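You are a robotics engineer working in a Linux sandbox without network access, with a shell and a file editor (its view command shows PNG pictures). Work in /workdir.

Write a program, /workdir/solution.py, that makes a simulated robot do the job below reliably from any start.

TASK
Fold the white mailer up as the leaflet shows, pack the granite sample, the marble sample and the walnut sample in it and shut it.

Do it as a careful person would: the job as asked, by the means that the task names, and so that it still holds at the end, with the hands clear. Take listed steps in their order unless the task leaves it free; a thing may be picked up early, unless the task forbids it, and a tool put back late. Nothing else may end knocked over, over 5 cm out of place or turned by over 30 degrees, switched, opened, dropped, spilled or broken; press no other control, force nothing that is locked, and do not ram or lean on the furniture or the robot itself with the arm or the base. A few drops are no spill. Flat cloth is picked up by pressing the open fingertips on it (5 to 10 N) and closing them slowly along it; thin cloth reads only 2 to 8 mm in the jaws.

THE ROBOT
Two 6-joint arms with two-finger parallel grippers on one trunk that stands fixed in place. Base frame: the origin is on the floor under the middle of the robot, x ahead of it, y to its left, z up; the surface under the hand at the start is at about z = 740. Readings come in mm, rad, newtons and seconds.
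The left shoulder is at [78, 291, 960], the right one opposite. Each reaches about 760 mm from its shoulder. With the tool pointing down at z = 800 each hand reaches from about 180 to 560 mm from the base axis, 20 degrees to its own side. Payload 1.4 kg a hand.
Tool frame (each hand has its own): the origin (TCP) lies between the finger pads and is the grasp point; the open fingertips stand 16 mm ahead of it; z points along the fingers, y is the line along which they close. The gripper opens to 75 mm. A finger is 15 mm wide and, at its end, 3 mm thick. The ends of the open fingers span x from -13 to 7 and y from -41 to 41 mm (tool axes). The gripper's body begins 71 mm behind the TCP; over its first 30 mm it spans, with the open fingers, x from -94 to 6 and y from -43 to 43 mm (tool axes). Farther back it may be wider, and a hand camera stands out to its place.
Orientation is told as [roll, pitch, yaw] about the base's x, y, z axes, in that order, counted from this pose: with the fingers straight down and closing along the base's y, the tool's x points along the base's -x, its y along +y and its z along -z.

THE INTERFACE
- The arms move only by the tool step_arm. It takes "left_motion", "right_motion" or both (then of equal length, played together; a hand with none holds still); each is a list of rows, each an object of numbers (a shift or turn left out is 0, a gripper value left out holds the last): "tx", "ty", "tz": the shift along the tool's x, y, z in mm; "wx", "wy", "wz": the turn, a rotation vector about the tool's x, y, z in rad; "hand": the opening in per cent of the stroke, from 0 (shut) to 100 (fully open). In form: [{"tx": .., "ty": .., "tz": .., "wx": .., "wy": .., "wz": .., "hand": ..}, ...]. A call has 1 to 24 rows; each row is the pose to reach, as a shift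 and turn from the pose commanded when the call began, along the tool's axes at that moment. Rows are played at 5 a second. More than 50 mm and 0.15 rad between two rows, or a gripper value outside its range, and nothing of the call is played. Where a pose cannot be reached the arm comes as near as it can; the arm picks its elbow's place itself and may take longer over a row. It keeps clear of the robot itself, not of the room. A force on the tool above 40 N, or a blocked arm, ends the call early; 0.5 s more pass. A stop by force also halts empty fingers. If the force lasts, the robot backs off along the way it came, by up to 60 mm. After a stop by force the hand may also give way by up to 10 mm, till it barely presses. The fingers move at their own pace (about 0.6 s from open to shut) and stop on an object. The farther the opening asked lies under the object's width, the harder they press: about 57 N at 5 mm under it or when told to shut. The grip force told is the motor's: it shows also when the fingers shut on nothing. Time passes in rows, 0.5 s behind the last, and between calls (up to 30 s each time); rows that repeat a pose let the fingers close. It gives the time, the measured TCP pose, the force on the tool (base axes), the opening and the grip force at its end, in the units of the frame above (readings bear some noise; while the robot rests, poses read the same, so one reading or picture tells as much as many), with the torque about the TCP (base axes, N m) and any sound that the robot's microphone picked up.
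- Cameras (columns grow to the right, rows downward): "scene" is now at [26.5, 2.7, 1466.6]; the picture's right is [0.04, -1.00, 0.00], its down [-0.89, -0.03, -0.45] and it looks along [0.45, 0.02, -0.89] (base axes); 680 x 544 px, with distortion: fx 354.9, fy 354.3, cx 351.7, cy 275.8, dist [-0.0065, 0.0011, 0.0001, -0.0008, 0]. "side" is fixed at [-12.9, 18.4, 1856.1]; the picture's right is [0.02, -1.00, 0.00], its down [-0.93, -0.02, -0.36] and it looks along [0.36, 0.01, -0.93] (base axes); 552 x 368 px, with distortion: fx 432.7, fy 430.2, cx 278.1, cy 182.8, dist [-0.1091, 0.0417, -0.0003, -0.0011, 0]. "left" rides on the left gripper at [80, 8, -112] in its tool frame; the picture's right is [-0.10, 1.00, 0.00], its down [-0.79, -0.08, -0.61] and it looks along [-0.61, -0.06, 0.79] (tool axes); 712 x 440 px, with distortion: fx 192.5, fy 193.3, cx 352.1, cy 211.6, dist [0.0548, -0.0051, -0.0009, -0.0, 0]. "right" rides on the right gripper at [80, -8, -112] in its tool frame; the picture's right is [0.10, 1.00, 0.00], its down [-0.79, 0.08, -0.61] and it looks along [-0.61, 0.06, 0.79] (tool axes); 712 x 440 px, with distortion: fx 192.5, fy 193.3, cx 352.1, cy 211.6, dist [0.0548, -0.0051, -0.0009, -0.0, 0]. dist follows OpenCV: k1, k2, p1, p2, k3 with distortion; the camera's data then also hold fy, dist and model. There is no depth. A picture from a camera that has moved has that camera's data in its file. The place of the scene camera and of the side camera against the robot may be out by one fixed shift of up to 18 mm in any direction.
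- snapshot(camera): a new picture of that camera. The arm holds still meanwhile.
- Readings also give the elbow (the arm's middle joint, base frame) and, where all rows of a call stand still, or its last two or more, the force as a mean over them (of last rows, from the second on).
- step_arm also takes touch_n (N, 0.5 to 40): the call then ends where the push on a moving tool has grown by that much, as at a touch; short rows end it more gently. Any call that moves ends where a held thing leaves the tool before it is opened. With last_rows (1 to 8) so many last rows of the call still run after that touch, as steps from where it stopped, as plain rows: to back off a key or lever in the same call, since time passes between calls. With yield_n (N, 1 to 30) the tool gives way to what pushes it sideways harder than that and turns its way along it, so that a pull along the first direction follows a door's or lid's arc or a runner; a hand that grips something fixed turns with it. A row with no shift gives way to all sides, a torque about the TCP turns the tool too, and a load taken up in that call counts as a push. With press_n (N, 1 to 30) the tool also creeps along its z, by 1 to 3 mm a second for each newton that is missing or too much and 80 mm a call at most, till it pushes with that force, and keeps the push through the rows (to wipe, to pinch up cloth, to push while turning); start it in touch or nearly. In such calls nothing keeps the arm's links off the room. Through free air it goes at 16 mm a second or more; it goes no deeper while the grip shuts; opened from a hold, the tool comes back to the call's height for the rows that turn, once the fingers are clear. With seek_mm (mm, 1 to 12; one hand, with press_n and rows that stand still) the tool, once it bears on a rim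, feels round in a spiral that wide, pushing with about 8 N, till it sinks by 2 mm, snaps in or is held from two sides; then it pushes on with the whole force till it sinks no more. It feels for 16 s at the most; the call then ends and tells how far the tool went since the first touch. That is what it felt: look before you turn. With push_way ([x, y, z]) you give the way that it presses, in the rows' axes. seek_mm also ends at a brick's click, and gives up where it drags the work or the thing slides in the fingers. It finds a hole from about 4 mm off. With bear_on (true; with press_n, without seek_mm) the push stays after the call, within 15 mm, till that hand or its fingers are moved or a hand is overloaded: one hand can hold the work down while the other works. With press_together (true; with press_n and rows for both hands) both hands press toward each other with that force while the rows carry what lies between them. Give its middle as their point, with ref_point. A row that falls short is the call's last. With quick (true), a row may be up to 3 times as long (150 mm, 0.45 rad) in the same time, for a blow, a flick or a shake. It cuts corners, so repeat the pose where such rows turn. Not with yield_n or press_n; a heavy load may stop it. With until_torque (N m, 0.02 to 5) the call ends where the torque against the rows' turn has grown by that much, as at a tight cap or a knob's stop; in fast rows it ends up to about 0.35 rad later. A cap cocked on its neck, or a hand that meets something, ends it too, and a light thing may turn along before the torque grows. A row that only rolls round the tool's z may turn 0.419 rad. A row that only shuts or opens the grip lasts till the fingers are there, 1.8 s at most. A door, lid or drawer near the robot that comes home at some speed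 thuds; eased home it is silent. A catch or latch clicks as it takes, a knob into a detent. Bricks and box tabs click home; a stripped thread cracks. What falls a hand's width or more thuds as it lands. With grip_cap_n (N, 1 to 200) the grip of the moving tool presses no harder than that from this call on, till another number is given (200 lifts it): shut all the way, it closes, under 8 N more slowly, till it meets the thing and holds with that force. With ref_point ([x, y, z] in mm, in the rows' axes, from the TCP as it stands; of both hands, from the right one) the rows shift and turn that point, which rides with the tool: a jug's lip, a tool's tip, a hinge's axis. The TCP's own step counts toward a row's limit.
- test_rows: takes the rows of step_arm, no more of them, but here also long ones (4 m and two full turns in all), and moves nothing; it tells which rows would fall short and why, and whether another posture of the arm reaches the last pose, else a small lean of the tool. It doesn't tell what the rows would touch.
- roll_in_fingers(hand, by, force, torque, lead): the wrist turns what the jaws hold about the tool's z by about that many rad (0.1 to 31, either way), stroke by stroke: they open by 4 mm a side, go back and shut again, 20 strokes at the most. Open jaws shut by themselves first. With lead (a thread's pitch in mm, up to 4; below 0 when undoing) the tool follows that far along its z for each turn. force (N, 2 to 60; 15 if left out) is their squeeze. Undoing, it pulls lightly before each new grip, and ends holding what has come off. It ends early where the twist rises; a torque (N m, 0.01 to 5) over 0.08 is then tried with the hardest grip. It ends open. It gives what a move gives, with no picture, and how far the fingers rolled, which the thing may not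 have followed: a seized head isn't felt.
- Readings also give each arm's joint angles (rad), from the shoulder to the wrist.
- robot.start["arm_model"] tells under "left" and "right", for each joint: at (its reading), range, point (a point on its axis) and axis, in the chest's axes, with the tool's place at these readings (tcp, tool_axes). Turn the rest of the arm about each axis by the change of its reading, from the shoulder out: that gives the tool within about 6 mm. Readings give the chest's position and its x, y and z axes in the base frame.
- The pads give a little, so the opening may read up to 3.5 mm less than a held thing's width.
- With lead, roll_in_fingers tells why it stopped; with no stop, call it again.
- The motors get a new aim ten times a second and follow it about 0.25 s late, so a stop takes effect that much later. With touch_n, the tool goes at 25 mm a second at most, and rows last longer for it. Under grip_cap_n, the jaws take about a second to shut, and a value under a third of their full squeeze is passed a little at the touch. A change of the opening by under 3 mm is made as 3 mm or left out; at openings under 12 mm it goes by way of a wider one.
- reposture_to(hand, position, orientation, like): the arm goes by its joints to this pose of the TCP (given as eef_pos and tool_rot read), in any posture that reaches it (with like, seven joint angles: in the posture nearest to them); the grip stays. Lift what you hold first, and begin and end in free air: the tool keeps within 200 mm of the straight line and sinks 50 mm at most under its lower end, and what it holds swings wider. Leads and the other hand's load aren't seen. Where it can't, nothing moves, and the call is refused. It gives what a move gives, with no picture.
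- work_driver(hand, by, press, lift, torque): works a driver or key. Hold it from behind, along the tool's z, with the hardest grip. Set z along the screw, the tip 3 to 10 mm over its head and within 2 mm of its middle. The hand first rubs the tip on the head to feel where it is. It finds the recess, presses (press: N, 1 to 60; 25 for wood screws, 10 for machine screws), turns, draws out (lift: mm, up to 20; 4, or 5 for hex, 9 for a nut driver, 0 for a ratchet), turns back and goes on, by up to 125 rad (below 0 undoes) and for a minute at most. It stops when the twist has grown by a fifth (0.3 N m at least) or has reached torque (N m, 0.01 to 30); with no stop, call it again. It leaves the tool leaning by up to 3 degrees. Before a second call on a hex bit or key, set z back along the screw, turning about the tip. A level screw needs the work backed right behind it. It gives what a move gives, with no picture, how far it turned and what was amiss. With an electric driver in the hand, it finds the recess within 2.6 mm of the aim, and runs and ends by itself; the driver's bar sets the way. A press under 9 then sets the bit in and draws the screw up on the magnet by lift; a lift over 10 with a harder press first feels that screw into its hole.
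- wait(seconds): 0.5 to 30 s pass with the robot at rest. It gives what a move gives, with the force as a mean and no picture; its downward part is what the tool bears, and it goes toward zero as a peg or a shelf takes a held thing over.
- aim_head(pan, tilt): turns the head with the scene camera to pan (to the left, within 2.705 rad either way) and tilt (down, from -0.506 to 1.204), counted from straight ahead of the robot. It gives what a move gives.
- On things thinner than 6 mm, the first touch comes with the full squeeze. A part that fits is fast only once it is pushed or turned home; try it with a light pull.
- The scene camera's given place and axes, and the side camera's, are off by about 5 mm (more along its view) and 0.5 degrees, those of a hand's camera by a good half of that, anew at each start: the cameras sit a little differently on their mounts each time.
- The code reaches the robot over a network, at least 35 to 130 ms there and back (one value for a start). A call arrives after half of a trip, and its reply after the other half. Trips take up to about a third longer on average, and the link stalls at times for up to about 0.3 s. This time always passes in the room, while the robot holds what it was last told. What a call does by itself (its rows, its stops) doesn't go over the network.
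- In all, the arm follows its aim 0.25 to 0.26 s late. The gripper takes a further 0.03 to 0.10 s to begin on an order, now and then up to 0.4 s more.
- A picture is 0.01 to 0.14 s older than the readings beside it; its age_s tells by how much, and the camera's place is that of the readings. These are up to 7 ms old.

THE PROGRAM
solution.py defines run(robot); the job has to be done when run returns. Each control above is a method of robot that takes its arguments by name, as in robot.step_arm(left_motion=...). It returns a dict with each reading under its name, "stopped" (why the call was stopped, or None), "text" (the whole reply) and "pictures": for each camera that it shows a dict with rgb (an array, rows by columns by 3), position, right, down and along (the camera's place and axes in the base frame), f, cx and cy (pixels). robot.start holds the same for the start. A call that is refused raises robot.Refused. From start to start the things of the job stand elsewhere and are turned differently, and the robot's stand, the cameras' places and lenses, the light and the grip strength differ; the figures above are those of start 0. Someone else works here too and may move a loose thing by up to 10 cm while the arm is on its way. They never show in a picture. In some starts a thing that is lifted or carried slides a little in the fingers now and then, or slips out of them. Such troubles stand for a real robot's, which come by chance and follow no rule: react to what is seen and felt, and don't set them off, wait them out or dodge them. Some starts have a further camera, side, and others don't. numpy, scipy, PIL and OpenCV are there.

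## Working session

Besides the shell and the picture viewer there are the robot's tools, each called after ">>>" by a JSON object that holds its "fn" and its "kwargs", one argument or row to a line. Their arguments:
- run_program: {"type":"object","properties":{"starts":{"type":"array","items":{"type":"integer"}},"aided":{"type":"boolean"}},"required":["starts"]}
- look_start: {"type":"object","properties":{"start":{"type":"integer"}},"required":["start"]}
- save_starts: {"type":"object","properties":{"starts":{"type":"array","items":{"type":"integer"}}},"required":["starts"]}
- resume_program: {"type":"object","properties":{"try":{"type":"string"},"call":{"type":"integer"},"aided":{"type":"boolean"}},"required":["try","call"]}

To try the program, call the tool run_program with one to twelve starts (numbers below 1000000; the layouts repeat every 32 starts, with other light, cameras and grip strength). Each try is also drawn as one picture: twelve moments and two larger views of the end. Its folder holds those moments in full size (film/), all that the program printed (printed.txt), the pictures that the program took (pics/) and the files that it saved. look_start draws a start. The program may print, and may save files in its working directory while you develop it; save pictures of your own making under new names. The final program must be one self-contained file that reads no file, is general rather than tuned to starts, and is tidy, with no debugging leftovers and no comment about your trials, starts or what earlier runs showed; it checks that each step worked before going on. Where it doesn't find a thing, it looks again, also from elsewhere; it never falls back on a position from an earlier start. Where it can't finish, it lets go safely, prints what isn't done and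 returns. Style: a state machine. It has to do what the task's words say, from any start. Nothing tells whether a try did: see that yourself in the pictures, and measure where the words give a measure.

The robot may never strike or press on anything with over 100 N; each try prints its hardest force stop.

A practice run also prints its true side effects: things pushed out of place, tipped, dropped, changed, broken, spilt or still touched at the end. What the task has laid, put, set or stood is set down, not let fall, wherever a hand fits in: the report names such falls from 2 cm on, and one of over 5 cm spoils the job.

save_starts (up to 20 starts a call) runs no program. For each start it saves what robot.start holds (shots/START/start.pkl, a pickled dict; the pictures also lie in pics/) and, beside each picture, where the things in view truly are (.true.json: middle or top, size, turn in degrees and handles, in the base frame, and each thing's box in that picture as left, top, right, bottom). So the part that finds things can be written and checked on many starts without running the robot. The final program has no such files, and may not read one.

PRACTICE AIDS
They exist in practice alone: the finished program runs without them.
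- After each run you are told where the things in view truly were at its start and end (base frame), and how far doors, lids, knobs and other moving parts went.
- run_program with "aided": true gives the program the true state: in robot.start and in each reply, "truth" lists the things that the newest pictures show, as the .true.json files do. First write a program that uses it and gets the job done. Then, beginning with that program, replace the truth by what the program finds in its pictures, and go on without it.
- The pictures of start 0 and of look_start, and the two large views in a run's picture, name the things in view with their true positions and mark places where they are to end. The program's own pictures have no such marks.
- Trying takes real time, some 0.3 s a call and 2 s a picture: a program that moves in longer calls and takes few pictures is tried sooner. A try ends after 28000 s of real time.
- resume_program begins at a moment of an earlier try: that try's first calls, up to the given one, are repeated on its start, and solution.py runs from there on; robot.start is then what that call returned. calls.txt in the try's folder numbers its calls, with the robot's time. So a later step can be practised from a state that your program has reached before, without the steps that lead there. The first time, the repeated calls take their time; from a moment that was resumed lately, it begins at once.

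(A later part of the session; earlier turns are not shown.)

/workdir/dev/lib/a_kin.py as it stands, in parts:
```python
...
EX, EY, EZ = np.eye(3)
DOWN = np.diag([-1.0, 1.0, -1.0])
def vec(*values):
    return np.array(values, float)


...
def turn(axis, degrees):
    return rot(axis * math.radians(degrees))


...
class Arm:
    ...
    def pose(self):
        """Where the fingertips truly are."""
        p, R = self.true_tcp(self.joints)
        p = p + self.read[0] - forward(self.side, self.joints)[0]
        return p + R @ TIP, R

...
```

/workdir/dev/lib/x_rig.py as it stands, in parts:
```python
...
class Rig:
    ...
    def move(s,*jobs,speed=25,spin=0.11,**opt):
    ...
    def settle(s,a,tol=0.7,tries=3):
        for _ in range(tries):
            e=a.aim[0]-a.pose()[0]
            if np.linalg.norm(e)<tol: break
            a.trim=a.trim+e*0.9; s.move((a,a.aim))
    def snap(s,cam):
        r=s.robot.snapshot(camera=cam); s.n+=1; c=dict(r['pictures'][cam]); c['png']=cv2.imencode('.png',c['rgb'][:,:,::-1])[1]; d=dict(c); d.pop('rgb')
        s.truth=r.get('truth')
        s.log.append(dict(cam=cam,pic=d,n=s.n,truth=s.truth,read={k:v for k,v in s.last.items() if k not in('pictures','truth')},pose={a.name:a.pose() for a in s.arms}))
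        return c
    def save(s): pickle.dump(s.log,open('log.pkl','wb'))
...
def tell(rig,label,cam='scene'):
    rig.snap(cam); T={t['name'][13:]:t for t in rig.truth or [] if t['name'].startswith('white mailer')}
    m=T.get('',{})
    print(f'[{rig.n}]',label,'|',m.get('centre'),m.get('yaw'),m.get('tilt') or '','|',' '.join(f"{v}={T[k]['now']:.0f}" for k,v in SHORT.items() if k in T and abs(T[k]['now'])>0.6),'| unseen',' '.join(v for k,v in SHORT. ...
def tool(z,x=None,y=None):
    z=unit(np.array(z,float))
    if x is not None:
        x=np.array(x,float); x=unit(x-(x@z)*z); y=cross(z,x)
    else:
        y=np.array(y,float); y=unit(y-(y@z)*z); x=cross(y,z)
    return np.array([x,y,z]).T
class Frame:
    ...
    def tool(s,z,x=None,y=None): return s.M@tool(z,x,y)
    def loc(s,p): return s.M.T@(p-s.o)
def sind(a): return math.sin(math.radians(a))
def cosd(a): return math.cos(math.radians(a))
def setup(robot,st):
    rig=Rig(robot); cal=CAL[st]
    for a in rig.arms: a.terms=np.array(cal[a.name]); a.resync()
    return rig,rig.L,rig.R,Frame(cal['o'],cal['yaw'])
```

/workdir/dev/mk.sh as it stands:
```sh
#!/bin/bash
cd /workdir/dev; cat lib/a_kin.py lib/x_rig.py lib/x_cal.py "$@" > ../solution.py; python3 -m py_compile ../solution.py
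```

View /workdir/view/a.png

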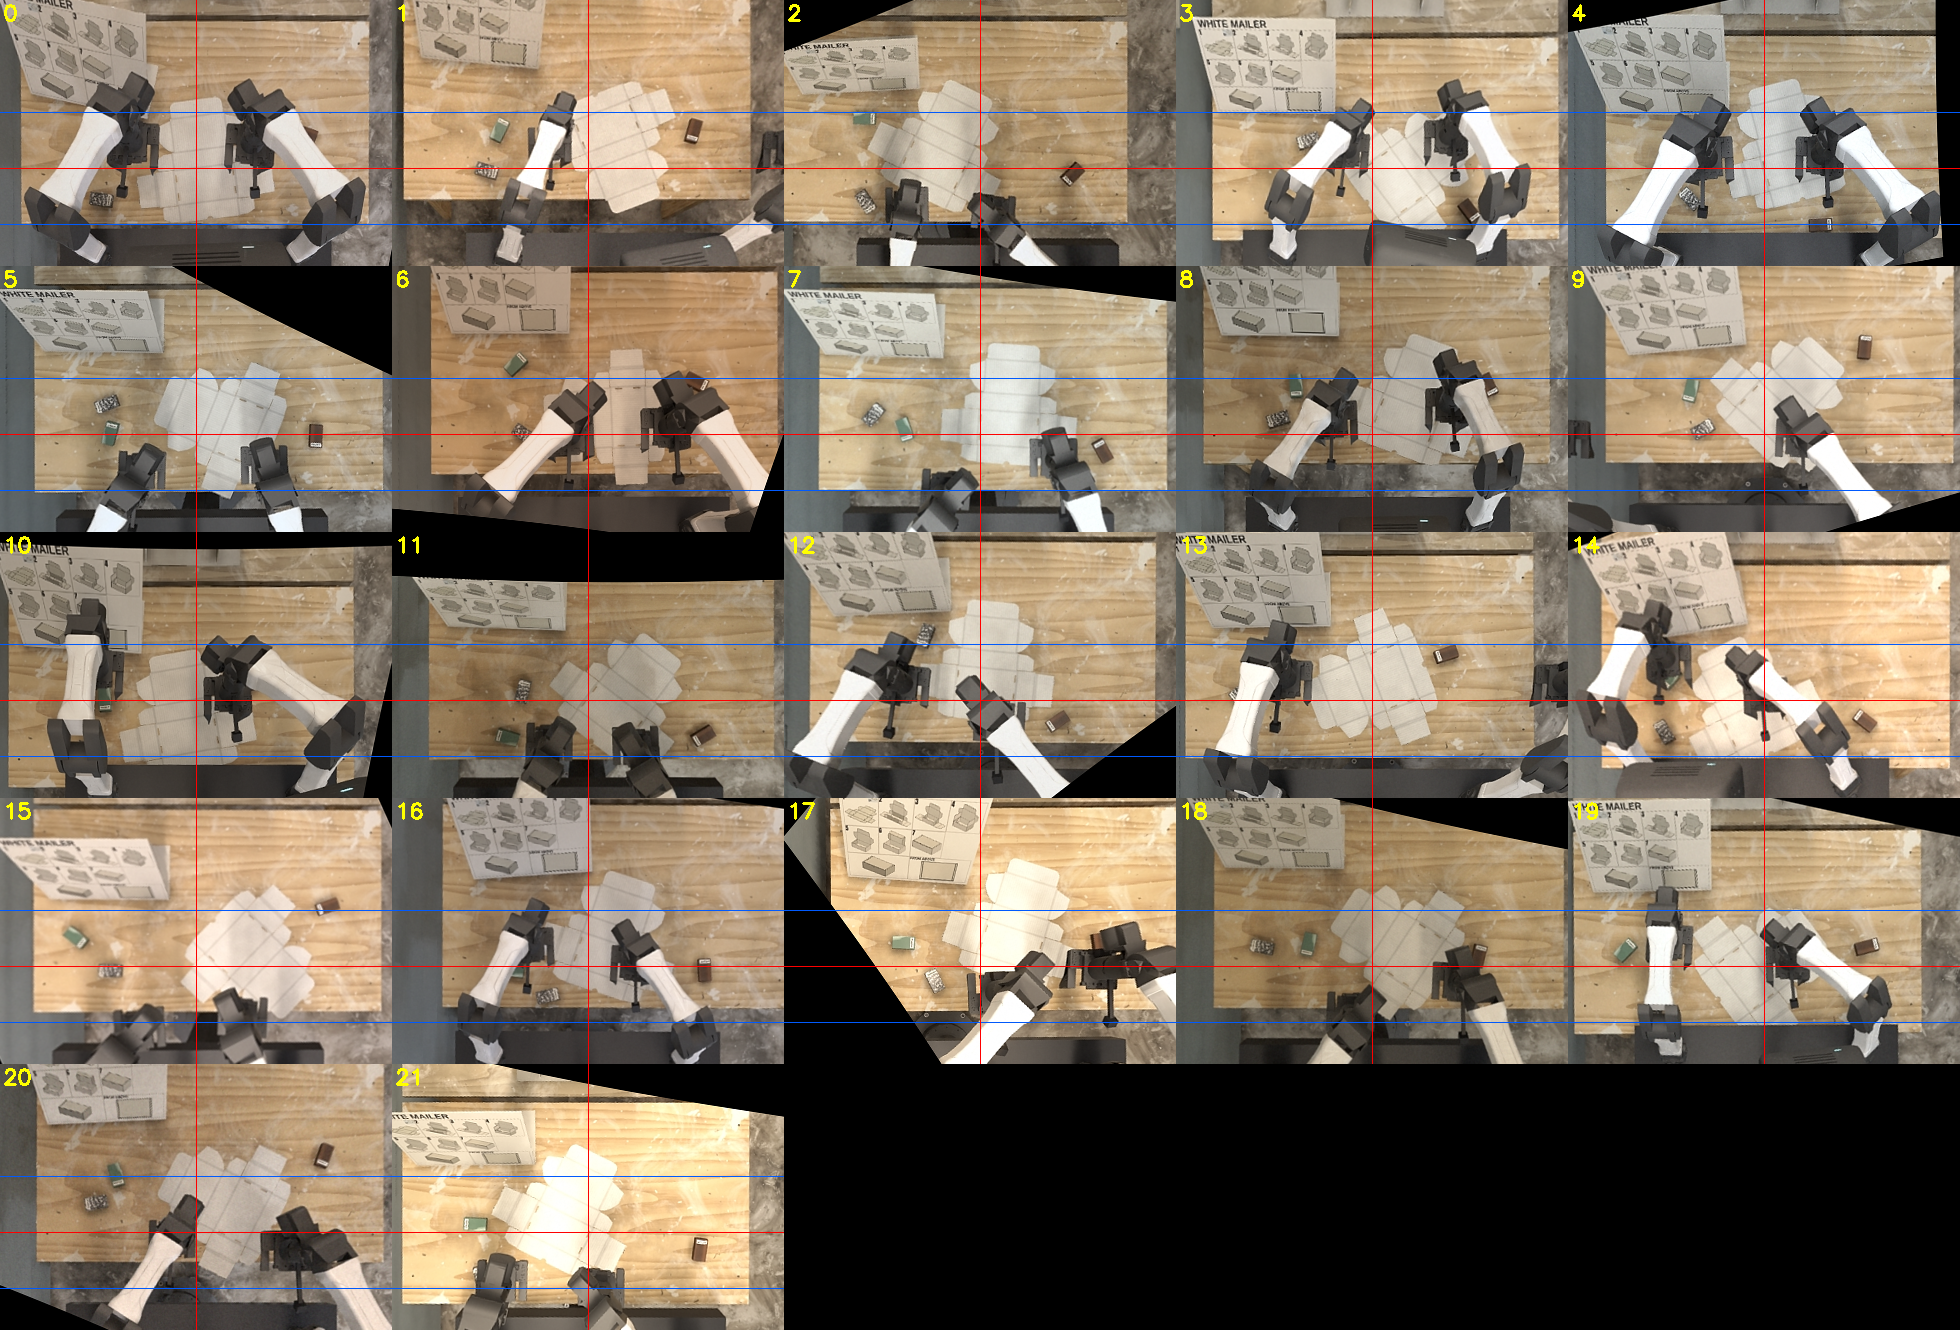

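```bash
cd /workdir
cat >> dev/lib/x_rig.py <<'EOF'
def truebox(rig,cam='scene'):
    rig.snap(cam); T={t['name'][13:]:t for t in rig.truth if t['name'].startswith('white mailer')}
    m=T['']; yaw=m['yaw']; ref={'front wall':(0,-61.5),'back wall':(0,61.5),'left outer wall':(-108.3,0),'right outer wall':(108.3,0)}
    A=np.array([(0,0)]+[ref[k] for k in ref if k in T]); P=np.array([m['centre'][:2]]+[T[k]['pivot'][:2] for k in ref if k in T])
    if len(A)>3:
        a=A-A.mean(0);b=P-P.mean(0); yaw=(yaw+math.degrees(math.atan2((a[:,0]*b[:,1]-a[:,1]*b[:,0]).sum(),(a*b).sum())))/2
    o=P.mean(0)-turn(EZ,yaw)[:2,:2]@A.mean(0); print('box',o,round(yaw,1))
    return Frame([*o,740],yaw)
def stt(rig,B,a,l,cam=None):
    tell(rig,f'{l} tip {B.loc(a.pose()[0])} F {B.M.T@a.force}',cam or 'scene'); rig.log[-1]['label']=l
EOF
cat > dev/e5.py <<'EOF'
def drag0(rig,L,R,B):
    G=Frame([375,0,740],-90)
    rig.move((L,(vec(270,300,900),DOWN,0)),(R,(B(60,0,60),B.tool([0,.2,-1],y=[1,0,0])@turn(EZ,180),75)))
    T=tool([0,.2,-1],x=[0,-1,0])
    rig.move((R,(B(60,0,-1),B.M@T)),speed=10); print(R.force)
    rig.move((R,(G(60,0,-1),G.M@T)),speed=8); print(R.force,G.loc(R.pose()[0]))
    rig.move((R,[(G(60,0,40),G.M@T),(G(150,-50,100),G.M@T,0)]),speed=15)
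def back_wall(rig,L,R,B):
    st=lambda l,c=None:stt(rig,B,R,l,c)
    TL=B.tool([cosd(35),0,-sind(35)],x=[0,-1,0])
    T=lambda p,f=0:B.tool([-cosd(p),f,-sind(p)],x=[0,-1,0])
    rig.move((L,(B(-85,-45,40),TL,0)),(R,(B(165,188,40),T(90,.3),0)))
    rig.move((L,(B(-85,-45,-4),TL)),(R,(B(163,188,4),T(90,.3))),speed=10); rig.settle(R); print(L.force)
    rig.move((R,[(B(161,188,-1),T(90,.3)),(B(148,188,-1),T(90,.3)),(B(145,188,14),T(85,.3)),(B(138,187,26),T(60,.2))]),speed=3); st('lift','right')
    rig.move((R,[(B(128,185,28),T(40,0)),(B(120,180,12),T(33)),(B(105,170,8),T(32))]),speed=4); st('under','right')
    arc=lambda X,r,a,p:(B(X,61.5+r*cosd(a)+7*sind(a),1.5+r*sind(a)-4*cosd(a)),T(p))
    rig.move((R,[arc(100,105,15,25),arc(88,90,30,15),arc(85,82,50,10)]),speed=6); st('50')
    rig.move((R,[arc(85,80,70,10),arc(85,78,90,10),arc(85,75,105,20)]),speed=6); st('105')
    rig.move((R,[arc(80,62,118,35),arc(70,50,130,45),arc(65,50,140,50)]),speed=6); st('140')
    rig.move((L,[(B(-87,-45,8),TL),(B(-200,-45,30),TL)]),speed=15); st('holder gone')
    rig.move((R,[arc(65,50,160,55),arc(65,50,178,55)]),speed=6); st('178')
    rig.robot.wait(seconds=3)
    rig.move((R,[arc(65,50,160,55),arc(65,50,130,45),arc(85,75,105,20),arc(85,78,90,10),arc(85,80,70,10),arc(85,82,55,10),arc(200,82,55,10)]),speed=10); st('released')
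def run(robot):
    rig,L,R,B=setup(robot,0)
    try:
        drag0(rig,L,R,B); B=truebox(rig)
        back_wall(rig,L,R,B); rig.snap('right')
    finally: rig.save()
EOF
dev/mk.sh e5.py
```

```text
(no output)
```

>>> {"fn": "run_program", "kwargs": {
  "starts": [0],
  "aided": true
}}

```text
start 0: the program crashed; ended at 19 s after 11 calls; force stops 0; side effects: sample box is still touched; picture: runs/010_start0/film.png
truly, at the start (base frame, mm): white mailer middle [340.0, -38.0, 741.0], turned -83.0 degrees; granite sample middle [283.0, 331.0, 749.0], turned -8.0 degrees; white mailer inside top [344.0, -37.0, 743.0], turned -83.0 degrees; marble sample middle [475.0, 270.0, 749.0], turned -80.0 degrees; walnut sample middle [514.0, -388.0, 749.0], turned 160.0 degrees; white mailer right front ear middle [266.0, -180.0, 741.0], turned to -0.0 degrees (shut 90.0, open 0.0); white mailer right outer wall middle [358.0, -176.0, 741.0], turned to 0.0 degrees (shut 90.0, open 0.0); white mailer right wall top middle [362.0, -211.0, 741.0], turned to 0.0 degrees (shut 90.0, open 0.0); white mailer front wall middle [248.0, -49.0, 741.0], turned to 0.0 degrees (shut 90.0, open 0.0); white mailer left inner wall middle [313.0, 170.0, 741.0], turned to 0.0 degrees (shut 90.0, open 0.0); white mailer right inner wall middle [366.0, -245.0, 741.0], turned to 0.0 degrees (shut 90.0, open 0.0); white mailer left wall top middle [318.0, 136.0, 741.0], turned to 0.0 degrees (shut 90.0, open 0.0); white mailer left outer wall middle [322.0, 101.0, 741.0], turned to 0.0 degrees (shut 90.0, open 0.0); white mailer right back ear middle [448.0, -157.0, 741.0], turned to 0.0 degrees (shut 90.0, open 0.0); white mailer left front ear middle [232.0,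 82.0, 741.0], turned to -0.0 degrees (shut 90.0, open 0.0); white mailer back wall middle [432.0, -26.0, 741.0], turned to -0.0 degrees (shut 90.0, open 0.0)
truly, at the end (base frame, mm): white mailer middle [350.0, -22.0, 742.0], turned -82.0 degrees; granite sample middle [283.0, 331.0, 749.0], turned -8.0 degrees; white mailer inside top [354.0, -22.0, 743.0], turned -82.0 degrees; marble sample middle [475.0, 270.0, 749.0], turned -80.0 degrees; walnut sample middle [514.0, -388.0, 749.0], turned 160.0 degrees; white mailer right lid wing middle [550.0, -117.0, 742.0], turned to 1.3 degrees (shut 90.0, open 0.0); white mailer left front ear middle [242.0, 97.0, 742.0], turned to 0.0 degrees (shut 90.0, open 0.0); white mailer left outer wall middle [332.0, 117.0, 742.0], turned to 0.0 degrees (shut 90.0, open 0.0); white mailer left wall top middle [327.0, 151.0, 742.0], turned to -0.0 degrees (shut 90.0, open 0.0); white mailer right back ear middle [459.0, -141.0, 742.0], turned to 0.0 degrees (shut 90.0, open 0.0); white mailer front wall middle [258.0, -34.0, 742.0], turned to 0.1 degrees (shut 90.0, open 0.0); white mailer left inner wall middle [323.0, 185.0, 742.0], turned to -0.0 degrees (shut 90.0, open 0.0); white mailer left back ear middle [424.0, 121.0, 742.0], turned to 0.0 degrees (shut 90.0, open 0.0); white mailer lid middle [533.0, 2.0, 741.0], turned to 0.0 degrees (shut 90.0, open 0.0); white mailer back wall middle [443.0, -10.0, 741.0], turned to -0.0 degrees (shut 90.0, open 0.0); white mailer tuck flap middle [620.0, 14.0, 741.0], turned to -0.0 degrees (shut 90.0, open 0.0)
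truly, parts that move: white mailer right front ear turns from 90 (shut) to 0 (open) degrees: -0 at the start, -0 to -0 on the way, 0 at the end; white mailer right outer wall turns from 90 (shut) to 0 (open) degrees: 0 at the start, 0 to 0 on the way, 0 at the end; white mailer right wall top turns from 90 (shut) to 0 (open) degrees: 0 at the start, 0 to 0 on the way, -0 at the end; white mailer front wall turns from 90 (shut) to 0 (open) degrees: 0 at the start, 0 to 0.1 on the way, 0.1 at the end; white mailer left inner wall turns from 90 (shut) to 0 (open) degrees: 0 at the start, 0 to 0 on the way, -0 at the end; white mailer right inner wall turns from 90 (shut) to 0 (open) degrees: 0 at the start, 0 to 0 on the way, -0 at the end; white mailer left wall top turns from 90 (shut) to 0 (open) degrees: 0 at the start, 0 to 0 on the way, -0 at the end; white mailer left outer wall turns from 90 (shut) to 0 (open) degrees: 0 at the start, 0 to 0 on the way, 0 at the end
[-1.  -0.6 10.2]
[-5.2 -7.2 14.8] [ 82.1 -24.1   4.7]
box [349.  -22.2] -83.8
[-0.7  1.9  7.2]
[11] lift tip [137.1 187.5  26.4] F [-0.7  0.8  1.2] | [350.0, -22.0, 742.0] -82.0  | rw=1 | unseen rfe ro rt ri lw
Traceback (most recent call last):
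  File "solution.py", line 276, in run
    back_wall(rig,L,R,B); rig.snap('right')
    ~~~~~~~~~^^^^^^^^^^^
  File "solution.py", line 263, in back_wall
    rig.move((R,[(B(128,185,28),T(40,0)),(B(120,180,12),T(33)),(B(105,170,8),T(32))]),speed=4); st('under','right')
    ~~~~~~~~^^^^^^^^^^^^^^^^^^^^^^^^^^^^^^^^^^^^^^^^^^^^^^^^^^^^^^^^^^^^^^^^^^^^^^^^^^^^^^^^^^
  File "solution.py", line 193, in move
    if joint_room(q)<0.005: raise RuntimeError(f'unreachable {a.name} {p} {q}')
                            ^^^^^^^^^^^^^^^^^^^^^^^^^^^^^^^^^^^^^^^^^^^^^^^^^^^
RuntimeError: unreachable right [ 547.5 -131.9  767.5] None
```

```bash
cd /workdir; ls . dev dev/lib runs; cat dev/mk.sh; cat dev/lib/a_kin.py
```

```text
.:
__pycache__
dev
pics
runs
shots
solution.py
start0
view

dev:
base0.py
cal_off.py
e1.py
e2.py
e3.py
e4.py
e5.py
exp_base.py
fing.py
fit0.py
fit1.py
fit2.py
fits0.pkl
ik0.py
kin0.py
lib
mk.sh
show.py
tab.py
vis0.py

dev/lib:
a_kin.py
x_cal.py
x_rig.py

runs:
003_start0
004_start0
005_start0
005_start12
005_start14
006_start0
007_start0
008_start0
009_start0
010_start0
#!/bin/bash
cd /workdir/dev; cat lib/a_kin.py lib/x_rig.py lib/x_cal.py "$@" > ../solution.py; python3 -m py_compile ../solution.py
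import math

import cv2
import numpy as np
from scipy.ndimage import map_coordinates
from scipy.spatial.transform import Rotation

# ---------------------------------------------------------------- geometry

TABLE = 740.0
EX, EY, EZ = np.eye(3)
DOWN = np.diag([-1.0, 1.0, -1.0])


def vec(*values):
    return np.array(values, float)


def unit(v):
    return v / (np.linalg.norm(v) + 1e-12)


def cross(a, b):
    return np.array([a[1] * b[2] - a[2] * b[1], a[2] * b[0] - a[0] * b[2], a[0] * b[1] - a[1] * b[0]])


def rot(v):
    """Rotation matrix of a rotation vector."""
    return cv2.Rodrigues(np.asarray(v, float))[0]


def rotvec(R):
    return Rotation.from_matrix(R).as_rotvec()


def turn(axis, degrees):
    return rot(axis * math.radians(degrees))


def wrap(degrees):
    return (degrees + 180.0) % 360.0 - 180.0


def blend(a, b, t):
    """The pose a fraction t of the way from pose a to pose b."""
    return a[0] + (b[0] - a[0]) * t, a[1] @ rot(rotvec(a[1].T @ b[1]) * t)


# ---------------------------------------------------------------- arms

JOINT_LOW = vec(-2.583, -1.536, 0.035, -1.536, 0.035, -2.059)
JOINT_HIGH = vec(3.019, 2.059, 3.054, 1.536, 3.107, 2.059)
JOINT_ZERO = vec(0, 0, math.pi / 2, 0, math.pi / 2, 0)
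JOINT_POINTS = vec([60, 300, 919], [80, 300, 960], [80, 300, 1224], [325, 300, 1284], [399, 300, 1284],
                   [399, 300, 1284])
LINK_MASSES = vec(0.1, 1.47, 0.98, 0.47, 0.4, 0.75)
TIP = vec(0.0, 0.0, 16.0)

# Spread of the calibration terms: joint offsets, sag, play, base shift and tilt, camera mount.
ARM_SPREAD = np.concatenate([[0.015, 0.02, 0.025, 0.04, 0.03, 0.05], [1e-6, 0.001, 0.001, 0.008, 0.008, 0.01],
                             [1e-6, 0.002, 0.002, 0.003, 0.002, 0.002], [10, 10, 5], [0.008] * 3,
                             [3, 3, 3], [0.006] * 3])


def forward(side, q):
    """TCP place and axes, and the joints' points and axes, at joint angles q."""
    axes = vec([0, 0, -side], [0, 1, 0], [0, 1, 0], [0, 1, 0], [0, 0, side], [-side, 0, 0])
    R, t, points, turned = np.eye(3), np.zeros(3), [], []
    for axis, point, angle in zip(axes, JOINT_POINTS * [1, side, 1], q - JOINT_ZERO):
        points.append(R @ point + t)
        turned.append(R @ axis)
        step = rot(axis * angle)
        t = R @ (point - step @ point) + t
        R = R @ step
    tool = R @ vec([0, 0, 1], [0, 1, 0], [-1, 0, 0])
    return R @ vec(565.3, 300 * side, 1240) + t, tool, np.array(points), np.array(turned)


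def inverse(side, p, R):
    """Joint angles that put the TCP at p with axes R, or None."""
    wrist = p - 166.3 * R[:, 2] - 44 * R[:, 0] - vec(60, 300 * side, 960)
    swing = math.atan2(wrist[1], wrist[0])
    out = vec(math.cos(swing), math.sin(swing), 0)
    normal = vec(-out[1], out[0], 0)
    lean = float(np.clip(R[:, 2] @ normal, -1, 1))
    link = unit(R[:, 2] - lean * normal)
    wrist = wrist - 74 * link
    r, h = wrist @ out - 20, wrist[2]
    upper, lower, crank = 264.0, math.hypot(245, 60), math.atan2(60, 245)
    cosine = (r * r + h * h - upper ** 2 - lower ** 2) / (2 * upper * lower)
    if abs(cosine) > 1:
        return None
    bend = math.acos(cosine)
    rise = math.atan2(h, r) + math.atan2(lower * math.sin(bend), upper + lower * cosine)
    pitch = (rise - bend - crank - math.atan2(link[2], link @ out) + math.pi) % (2 * math.pi) - math.pi
    x0 = cross(normal, link)
    roll = math.atan2(R[:, 0] @ cross(R[:, 2], x0), R[:, 0] @ x0)
    return vec(-side * swing, math.pi / 2 - rise, bend + crank, pitch, math.pi / 2 + side * math.asin(lean),
               -side * roll)


def joint_room(q):
    """How far (rad) the nearest joint is from its limit."""
    return -1.0 if q is None else float(min((q - JOINT_LOW).min(), (JOINT_HIGH - q).min()))


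def gravity_torques(side, q):
    p, R, points, axes = forward(side, q)
    centres = np.array([points[0], (points[1] + points[2]) / 2, (points[2] + points[3]) / 2,
                        (points[3] + points[4]) / 2, points[4] + 20 * R[:, 2], p + R @ vec(-35, 0, -90)])
    mass = np.cumsum(LINK_MASSES[::-1])[::-1]
    lever = np.cumsum((centres * LINK_MASSES[:, None])[::-1], 0)[::-1] - points * mass[:, None]
    return 9.81e-3 * (lever[:, 0] * axes[:, 1] - lever[:, 1] * axes[:, 0])


class Arm:
    """One arm: its calibration, its commanded pose and its last readings. Poses are those of the fingertips."""

    def __init__(self, name):
        self.name = name
        self.side = 1 if name == "left" else -1
        self.terms = np.zeros(len(ARM_SPREAD))
        self.trim = np.zeros(3)
        self.grip = 75.0
        self.command = self.read = self.joints = self.force = self.gap = self.aim = None

    def take(self, reply):
        angles = Rotation.from_euler("xyz", reply[self.name + "_tool_rot"])
        self.read = vec(*reply[self.name + "_eef_pos"]), angles.as_matrix() @ DOWN
        self.joints = np.delete(vec(*reply[self.name + "_joint angles"]), 2)
        self.force = vec(*reply[self.name + "_contact_force"])
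        self.gap = reply[self.name + "_finger_gap"]

    def true_tcp(self, q, terms=None):
        c = self.terms if terms is None else terms
        torque = gravity_torques(self.side, q)
        p, R, points, _ = forward(self.side, q + c[:6] + c[6:12] * torque + c[12:18] * np.tanh(torque / 0.05))
        tilt = rot(c[21:24])
        return points[0] + tilt @ (p - points[0]) + c[18:21], tilt @ R

    def pose(self):
        """Where the fingertips truly are."""
        p, R = self.true_tcp(self.joints)
        p = p + self.read[0] - forward(self.side, self.joints)[0]
        return p + R @ TIP, R

    def solve(self, pose):
        """The TCP pose to command, and its joint angles, for a true fingertip pose."""
        goal, axes = pose[0] - pose[1] @ TIP, pose[1]
        p, R = goal, axes
        for _ in range(3):
            q = inverse(self.side, p, R)
            if q is None:
                return p, R, None
            at, turned = self.true_tcp(q)
            p, R = p + goal - at, axes @ turned.T @ R
        return p, R, inverse(self.side, p, R)

    def room(self, pose):
        return joint_room(self.solve(pose)[2])

    def resync(self):
        self.command, self.aim, self.trim = self.read, self.pose(), np.zeros(3)
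```

```bash
cd /workdir; cat dev/lib/x_rig.py; head -c 1500 dev/lib/x_cal.py; cat dev/e5.py; cat dev/show.py
```

```text
import pickle, time
np.set_printoptions(precision=1,suppress=True,linewidth=170)
class Rig:
    def __init__(s,robot):
        s.robot=robot; s.L=Arm('left'); s.R=Arm('right'); s.arms=(s.L,s.R); s.log=[]; s.n=0
        s.take(robot.start)
        for a in s.arms: a.resync(); a.grip=a.gap
    def take(s,r):
        s.last=r
        for a in s.arms: a.take(r)
    def rows(s,a,way,speed,spin):
        out=[]; cur=a.aim; g=a.grip
        for w in way:
            pose=(w[0],w[1]); g2=w[2] if len(w)>2 else g
            n=max(1,math.ceil(np.linalg.norm(pose[0]-cur[0])/speed-1e-6),math.ceil(np.linalg.norm(rotvec(cur[1].T@pose[1]))/spin-1e-6))
            for i in range(1,n+1): out.append((*blend(cur,pose,i/n),g+(g2-g)*i/n))
            cur=pose; g=g2
        return out
    def move(s,*jobs,speed=25,spin=0.11,**opt):
        jobs=[(a,s.rows(a,w if isinstance(w,list) else [w],speed,spin)) for a,w in jobs]
        n=max(len(r) for a,r in jobs)
        for a,r in jobs: r+= [r[-1]]*(n-len(r))
        for k in range(0,n,24):
            args={}; ends=[]
            for a,r in jobs:
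                rows=[]; p0,R0=a.command
                for p,R,g in r[k:k+24]:
                    pc,Rc,q=a.solve((p+a.trim,R))
                    if joint_room(q)<0.005: raise RuntimeError(f'unreachable {a.name} {p} {q}')
                    rows.append(dict(zip(('tx','ty','tz','wx','wy','wz','hand'),map(float,[*(R0.T@(pc-p0)),*rotvec(R0.T@Rc),min(100,max(0,g/0.75))]))))
                args[a.name+'_motion']=rows; ends.append((a,(pc,Rc),(p,R),g))
            s.take(s.robot.step_arm(**args,**opt)); s.n+=1
            for a,c,aim,g in ends: a.command=c; a.aim=aim; a.grip=g
            extra=[l for l in s.last['text'].split('\n') if ':' not in l or not l.startswith(('left','right','clock','chest','head','stops so'))]
            if extra: print('   [%d]'%s.n,extra)
            if s.last['stopped']:
                for a,*_ in ends: a.resync()
                return False
        return True
    def settle(s,a,tol=0.7,tries=3):
        for _ in range(tries):
            e=a.aim[0]-a.pose()[0]
            if np.linalg.norm(e)<tol: break
            a.trim=a.trim+e*0.9; s.move((a,a.aim))
    def snap(s,cam):
        r=s.robot.snapshot(camera=cam); s.n+=1; c=dict(r['pictures'][cam]); c['png']=cv2.imencode('.png',c['rgb'][:,:,::-1])[1]; d=dict(c); d.pop('rgb')
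        s.truth=r.get('truth')
        s.log.append(dict(cam=cam,pic=d,n=s.n,truth=s.truth,read={k:v for k,v in s.last.items() if k not in('pictures','truth')},pose={a.name:a.pose() for a in s.arms}))
        return c
    def save(s): pickle.dump(s.log,open('log.pkl','wb'))
SHORT={'front wall':'F','back wall':'B','lid':'LID','tuck flap':'T','left front ear':'lfe','right front ear':'rfe','left back ear':'lbe','right back ear':'rbe','left outer wall':'lo','left wall top':'lt','left inner wall':'li','right outer wall':'ro','right wall top':'rt','right inner wall':'ri','left lid wing':'lw','right lid wing':'rw'}
def tell(rig,label,cam='scene'):
    rig.snap(cam); T={t['name'][13:]:t for t in rig.truth or [] if t['name'].startswith('white mailer')}
    m=T.get('',{})
    print(f'[{rig.n}]',label,'|',m.get('centre'),m.get('yaw'),m.get('tilt') or '','|',' '.join(f"{v}={T[k]['now']:.0f}" for k,v in SHORT.items() if k in T and abs(T[k]['now'])>0.6),'| unseen',' '.join(v for k,v in SHORT.items() if k not in T))
def tool(z,x=None,y=None):
    z=unit(np.array(z,float))
    if x is not None:
        x=np.array(x,float); x=unit(x-(x@z)*z); y=cross(z,x)
    else:
        y=np.array(y,float); y=unit(y-(y@z)*z); x=cross(y,z)
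    return np.array([x,y,z]).T
class Frame:
    def __init__(s,o,yaw): s.o=np.array(o,float); s.M=turn(EZ,yaw)
    def __call__(s,X,Y,Z): return s.o+s.M@vec(X,Y,Z)
    def tool(s,z,x=None,y=None): return s.M@tool(z,x,y)
    def loc(s,p): return s.M.T@(p-s.o)
def sind(a): return math.sin(math.radians(a))
def cosd(a): return math.cos(math.radians(a))
def setup(robot,st):
    rig=Rig(robot); cal=CAL[st]
    for a in rig.arms: a.terms=np.array(cal[a.name]); a.resync()
    return rig,rig.L,rig.R,Frame(cal['o'],cal['yaw'])
def truebox(rig,cam='scene'):
    rig.snap(cam); T={t['name'][13:]:t for t in rig.truth if t['name'].startswith('white mailer')}
    m=T['']; yaw=m['yaw']; ref={'front wall':(0,-61.5),'back wall':(0,61.5),'left outer wall':(-108.3,0),'right outer wall':(108.3,0)}
    A=np.array([(0,0)]+[ref[k] for k in ref if k in T]); P=np.array([m['centre'][:2]]+[T[k]['pivot'][:2] for k in ref if k in T])
    if len(A)>3:
        a=A-A.mean(0);b=P-P.mean(0); yaw=(yaw+math.degrees(math.atan2((a[:,0]*b[:,1]-a[:,1]*b[:,0]).sum(),(a*b).sum())))/2
    o=P.mean(0)-turn(EZ,yaw)[:2,:2]@A.mean(0); print('box',o,round(yaw,1))
    return Frame([*o,740],yaw)
def stt(rig,B,a,l,cam=None):
    tell(rig,f'{l} tip {B.loc(a.pose()[0])} F {B.M.T@a.force}',cam or 'scene'); rig.log[-1]['label']=l
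CAL={0: {'o': [339.92, -37.49, 740.0], 'yaw': -82.7, 'left': [-0.00555, 0.00136, -0.00301, -0.02744, -0.02056, -0.04631, -0.0, 0.00044, -0.00014, 0.00324, 0.00294, 0.00224, -0.0, 1e-05, -2e-05, 0.00147, 0.00123, 0.00149, -6.8261, -0.19995, 0.26023, 0.00427, -0.00842, 0.00158, 0.18402, -1.77406, 1.74437, -0.00341, -0.00301, 0.00098], 'right': [0.00405, 0.00343, -0.00501, -0.05047, 0.02009, 0.05581, 0.0, 0.00058, 0.00059, 0.00308, -0.00113, 0.00193, 0.0, 3e-05, -3e-05, 0.0011, 0.00163, 0.00145, -11.73384, -2.5506, 0.38262, -0.00068, -0.01044, 0.00115, -2.80683, 2.61218, -0.67668, 0.00635, -0.00506, 0.00034]}, 12: {'o': [453.87, -12.49, 740.0], 'yaw': -95.18, 'left': [0.00439, 0.01144, 0.00128, 0.02847, 0.02263, -0.0596, 0.0, -4e-05, 0.00017, 0.00581, 0.00231, -0.00045, -0.0, 0.00011, 1e-05, 0.00185, 0.00148, 0.0005, 8.94381, -0.61037, 0.36642, 0.00543, -0.00925, -0.00125, -4.3533, -1.47954, 2.83334, 0.00049, 0.00217, 0.00112], 'right': [-0.00162, 0.00266, 0.00694, 0.01227, -0.00993, 0.04557, 0.0, 0.00041, 0.00053, 0.00335, 0.00493, -0.0002, 0.0, 3e-05, 4e-05, 0.00115, 0.00221, -0.00048, 6.32995, -2.30962, -1.53129, -0.00463, -0.01521, -0.00046, -3.12132, 0.88832, 5.0391, -0.00046, 0.00209, 0.0005]}, 14: {'o': [310.07, 19.52, 740.0], 'yaw': -64.23, 'left': [-0.00148, -0.00272, 0.00869, 0.02703, -0.00475, 0.0537, -0.0, 0.00035, -5e-05, 0.00387, 0.01158, 0.00116, 0.0, -3e-05, 6e-05, 0.00184, 0.00103, 0.00092, 8.8331, 1.76353, -0.63411, 0.0003, -0.00605, 0.00042, 5.52664, 1.78378, def drag0(rig,L,R,B):
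    G=Frame([375,0,740],-90)
    rig.move((L,(vec(270,300,900),DOWN,0)),(R,(B(60,0,60),B.tool([0,.2,-1],y=[1,0,0])@turn(EZ,180),75)))
    T=tool([0,.2,-1],x=[0,-1,0])
    rig.move((R,(B(60,0,-1),B.M@T)),speed=10); print(R.force)
    rig.move((R,(G(60,0,-1),G.M@T)),speed=8); print(R.force,G.loc(R.pose()[0]))
    rig.move((R,[(G(60,0,40),G.M@T),(G(150,-50,100),G.M@T,0)]),speed=15)
def back_wall(rig,L,R,B):
    st=lambda l,c=None:stt(rig,B,R,l,c)
    TL=B.tool([cosd(35),0,-sind(35)],x=[0,-1,0])
    T=lambda p,f=0:B.tool([-cosd(p),f,-sind(p)],x=[0,-1,0])
    rig.move((L,(B(-85,-45,40),TL,0)),(R,(B(165,188,40),T(90,.3),0)))
    rig.move((L,(B(-85,-45,-4),TL)),(R,(B(163,188,4),T(90,.3))),speed=10); rig.settle(R); print(L.force)
    rig.move((R,[(B(161,188,-1),T(90,.3)),(B(148,188,-1),T(90,.3)),(B(145,188,14),T(85,.3)),(B(138,187,26),T(60,.2))]),speed=3); st('lift','right')
    rig.move((R,[(B(128,185,28),T(40,0)),(B(120,180,12),T(33)),(B(105,170,8),T(32))]),speed=4); st('under','right')
    arc=lambda X,r,a,p:(B(X,61.5+r*cosd(a)+7*sind(a),1.5+r*sind(a)-4*cosd(a)),T(p))
    rig.move((R,[arc(100,105,15,25),arc(88,90,30,15),arc(85,82,50,10)]),speed=6); st('50')
    rig.move((R,[arc(85,80,70,10),arc(85,78,90,10),arc(85,75,105,20)]),speed=6); st('105')
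    rig.move((R,[arc(80,62,118,35),arc(70,50,130,45),arc(65,50,140,50)]),speed=6); st('140')
    rig.move((L,[(B(-87,-45,8),TL),(B(-200,-45,30),TL)]),speed=15); st('holder gone')
    rig.move((R,[arc(65,50,160,55),arc(65,50,178,55)]),speed=6); st('178')
    rig.robot.wait(seconds=3)
    rig.move((R,[arc(65,50,160,55),arc(65,50,130,45),arc(85,75,105,20),arc(85,78,90,10),arc(85,80,70,10),arc(85,82,55,10),arc(200,82,55,10)]),speed=10); st('released')
def run(robot):
    rig,L,R,B=setup(robot,0)
    try:
        drag0(rig,L,R,B); B=truebox(rig)
        back_wall(rig,L,R,B); rig.snap('right')
    finally: rig.save()
import sys,pickle,cv2,numpy as np
# show.py run cam|all [n list] [crop x0,y0,x1,y1] [scale] [cols]
run=sys.argv[1]; log=pickle.load(open(f'/workdir/runs/{run}/log.pkl','rb'))
sel=sys.argv[2].split(','); crop=[int(v) for v in sys.argv[3].split(',')] if len(sys.argv)>3 and sys.argv[3]!='-' else None
sc=float(sys.argv[4]) if len(sys.argv)>4 else 1; cols=int(sys.argv[5]) if len(sys.argv)>5 else 3
ims=[]
for e in log:
    if e['cam'] in sel or str(e['n']) in sel:
        im=cv2.imdecode(e['pic']['png'],1)
        if crop: im=im[crop[1]:crop[3],crop[0]:crop[2]]
        im=cv2.resize(im,None,fx=sc,fy=sc,interpolation=cv2.INTER_CUBIC if sc>1 else cv2.INTER_AREA)
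        cv2.putText(im,f"{e['n']} {e['cam']} {e.get('label','')}",(3,14),0,0.5,(0,0,255),1); ims.append(im)
h=max(i.shape[0] for i in ims); w=max(i.shape[1] for i in ims)
ims=[cv2.copyMakeBorder(i,0,h-i.shape[0],0,w-i.shape[1],0) for i in ims]; cols=min(cols,len(ims))
while len(ims)%cols: ims.append(ims[0]*0)
cv2.imwrite('/workdir/view/a.png',np.vstack([np.hstack(ims[i:i+cols]) for i in range(0,len(ims),cols)]))
```

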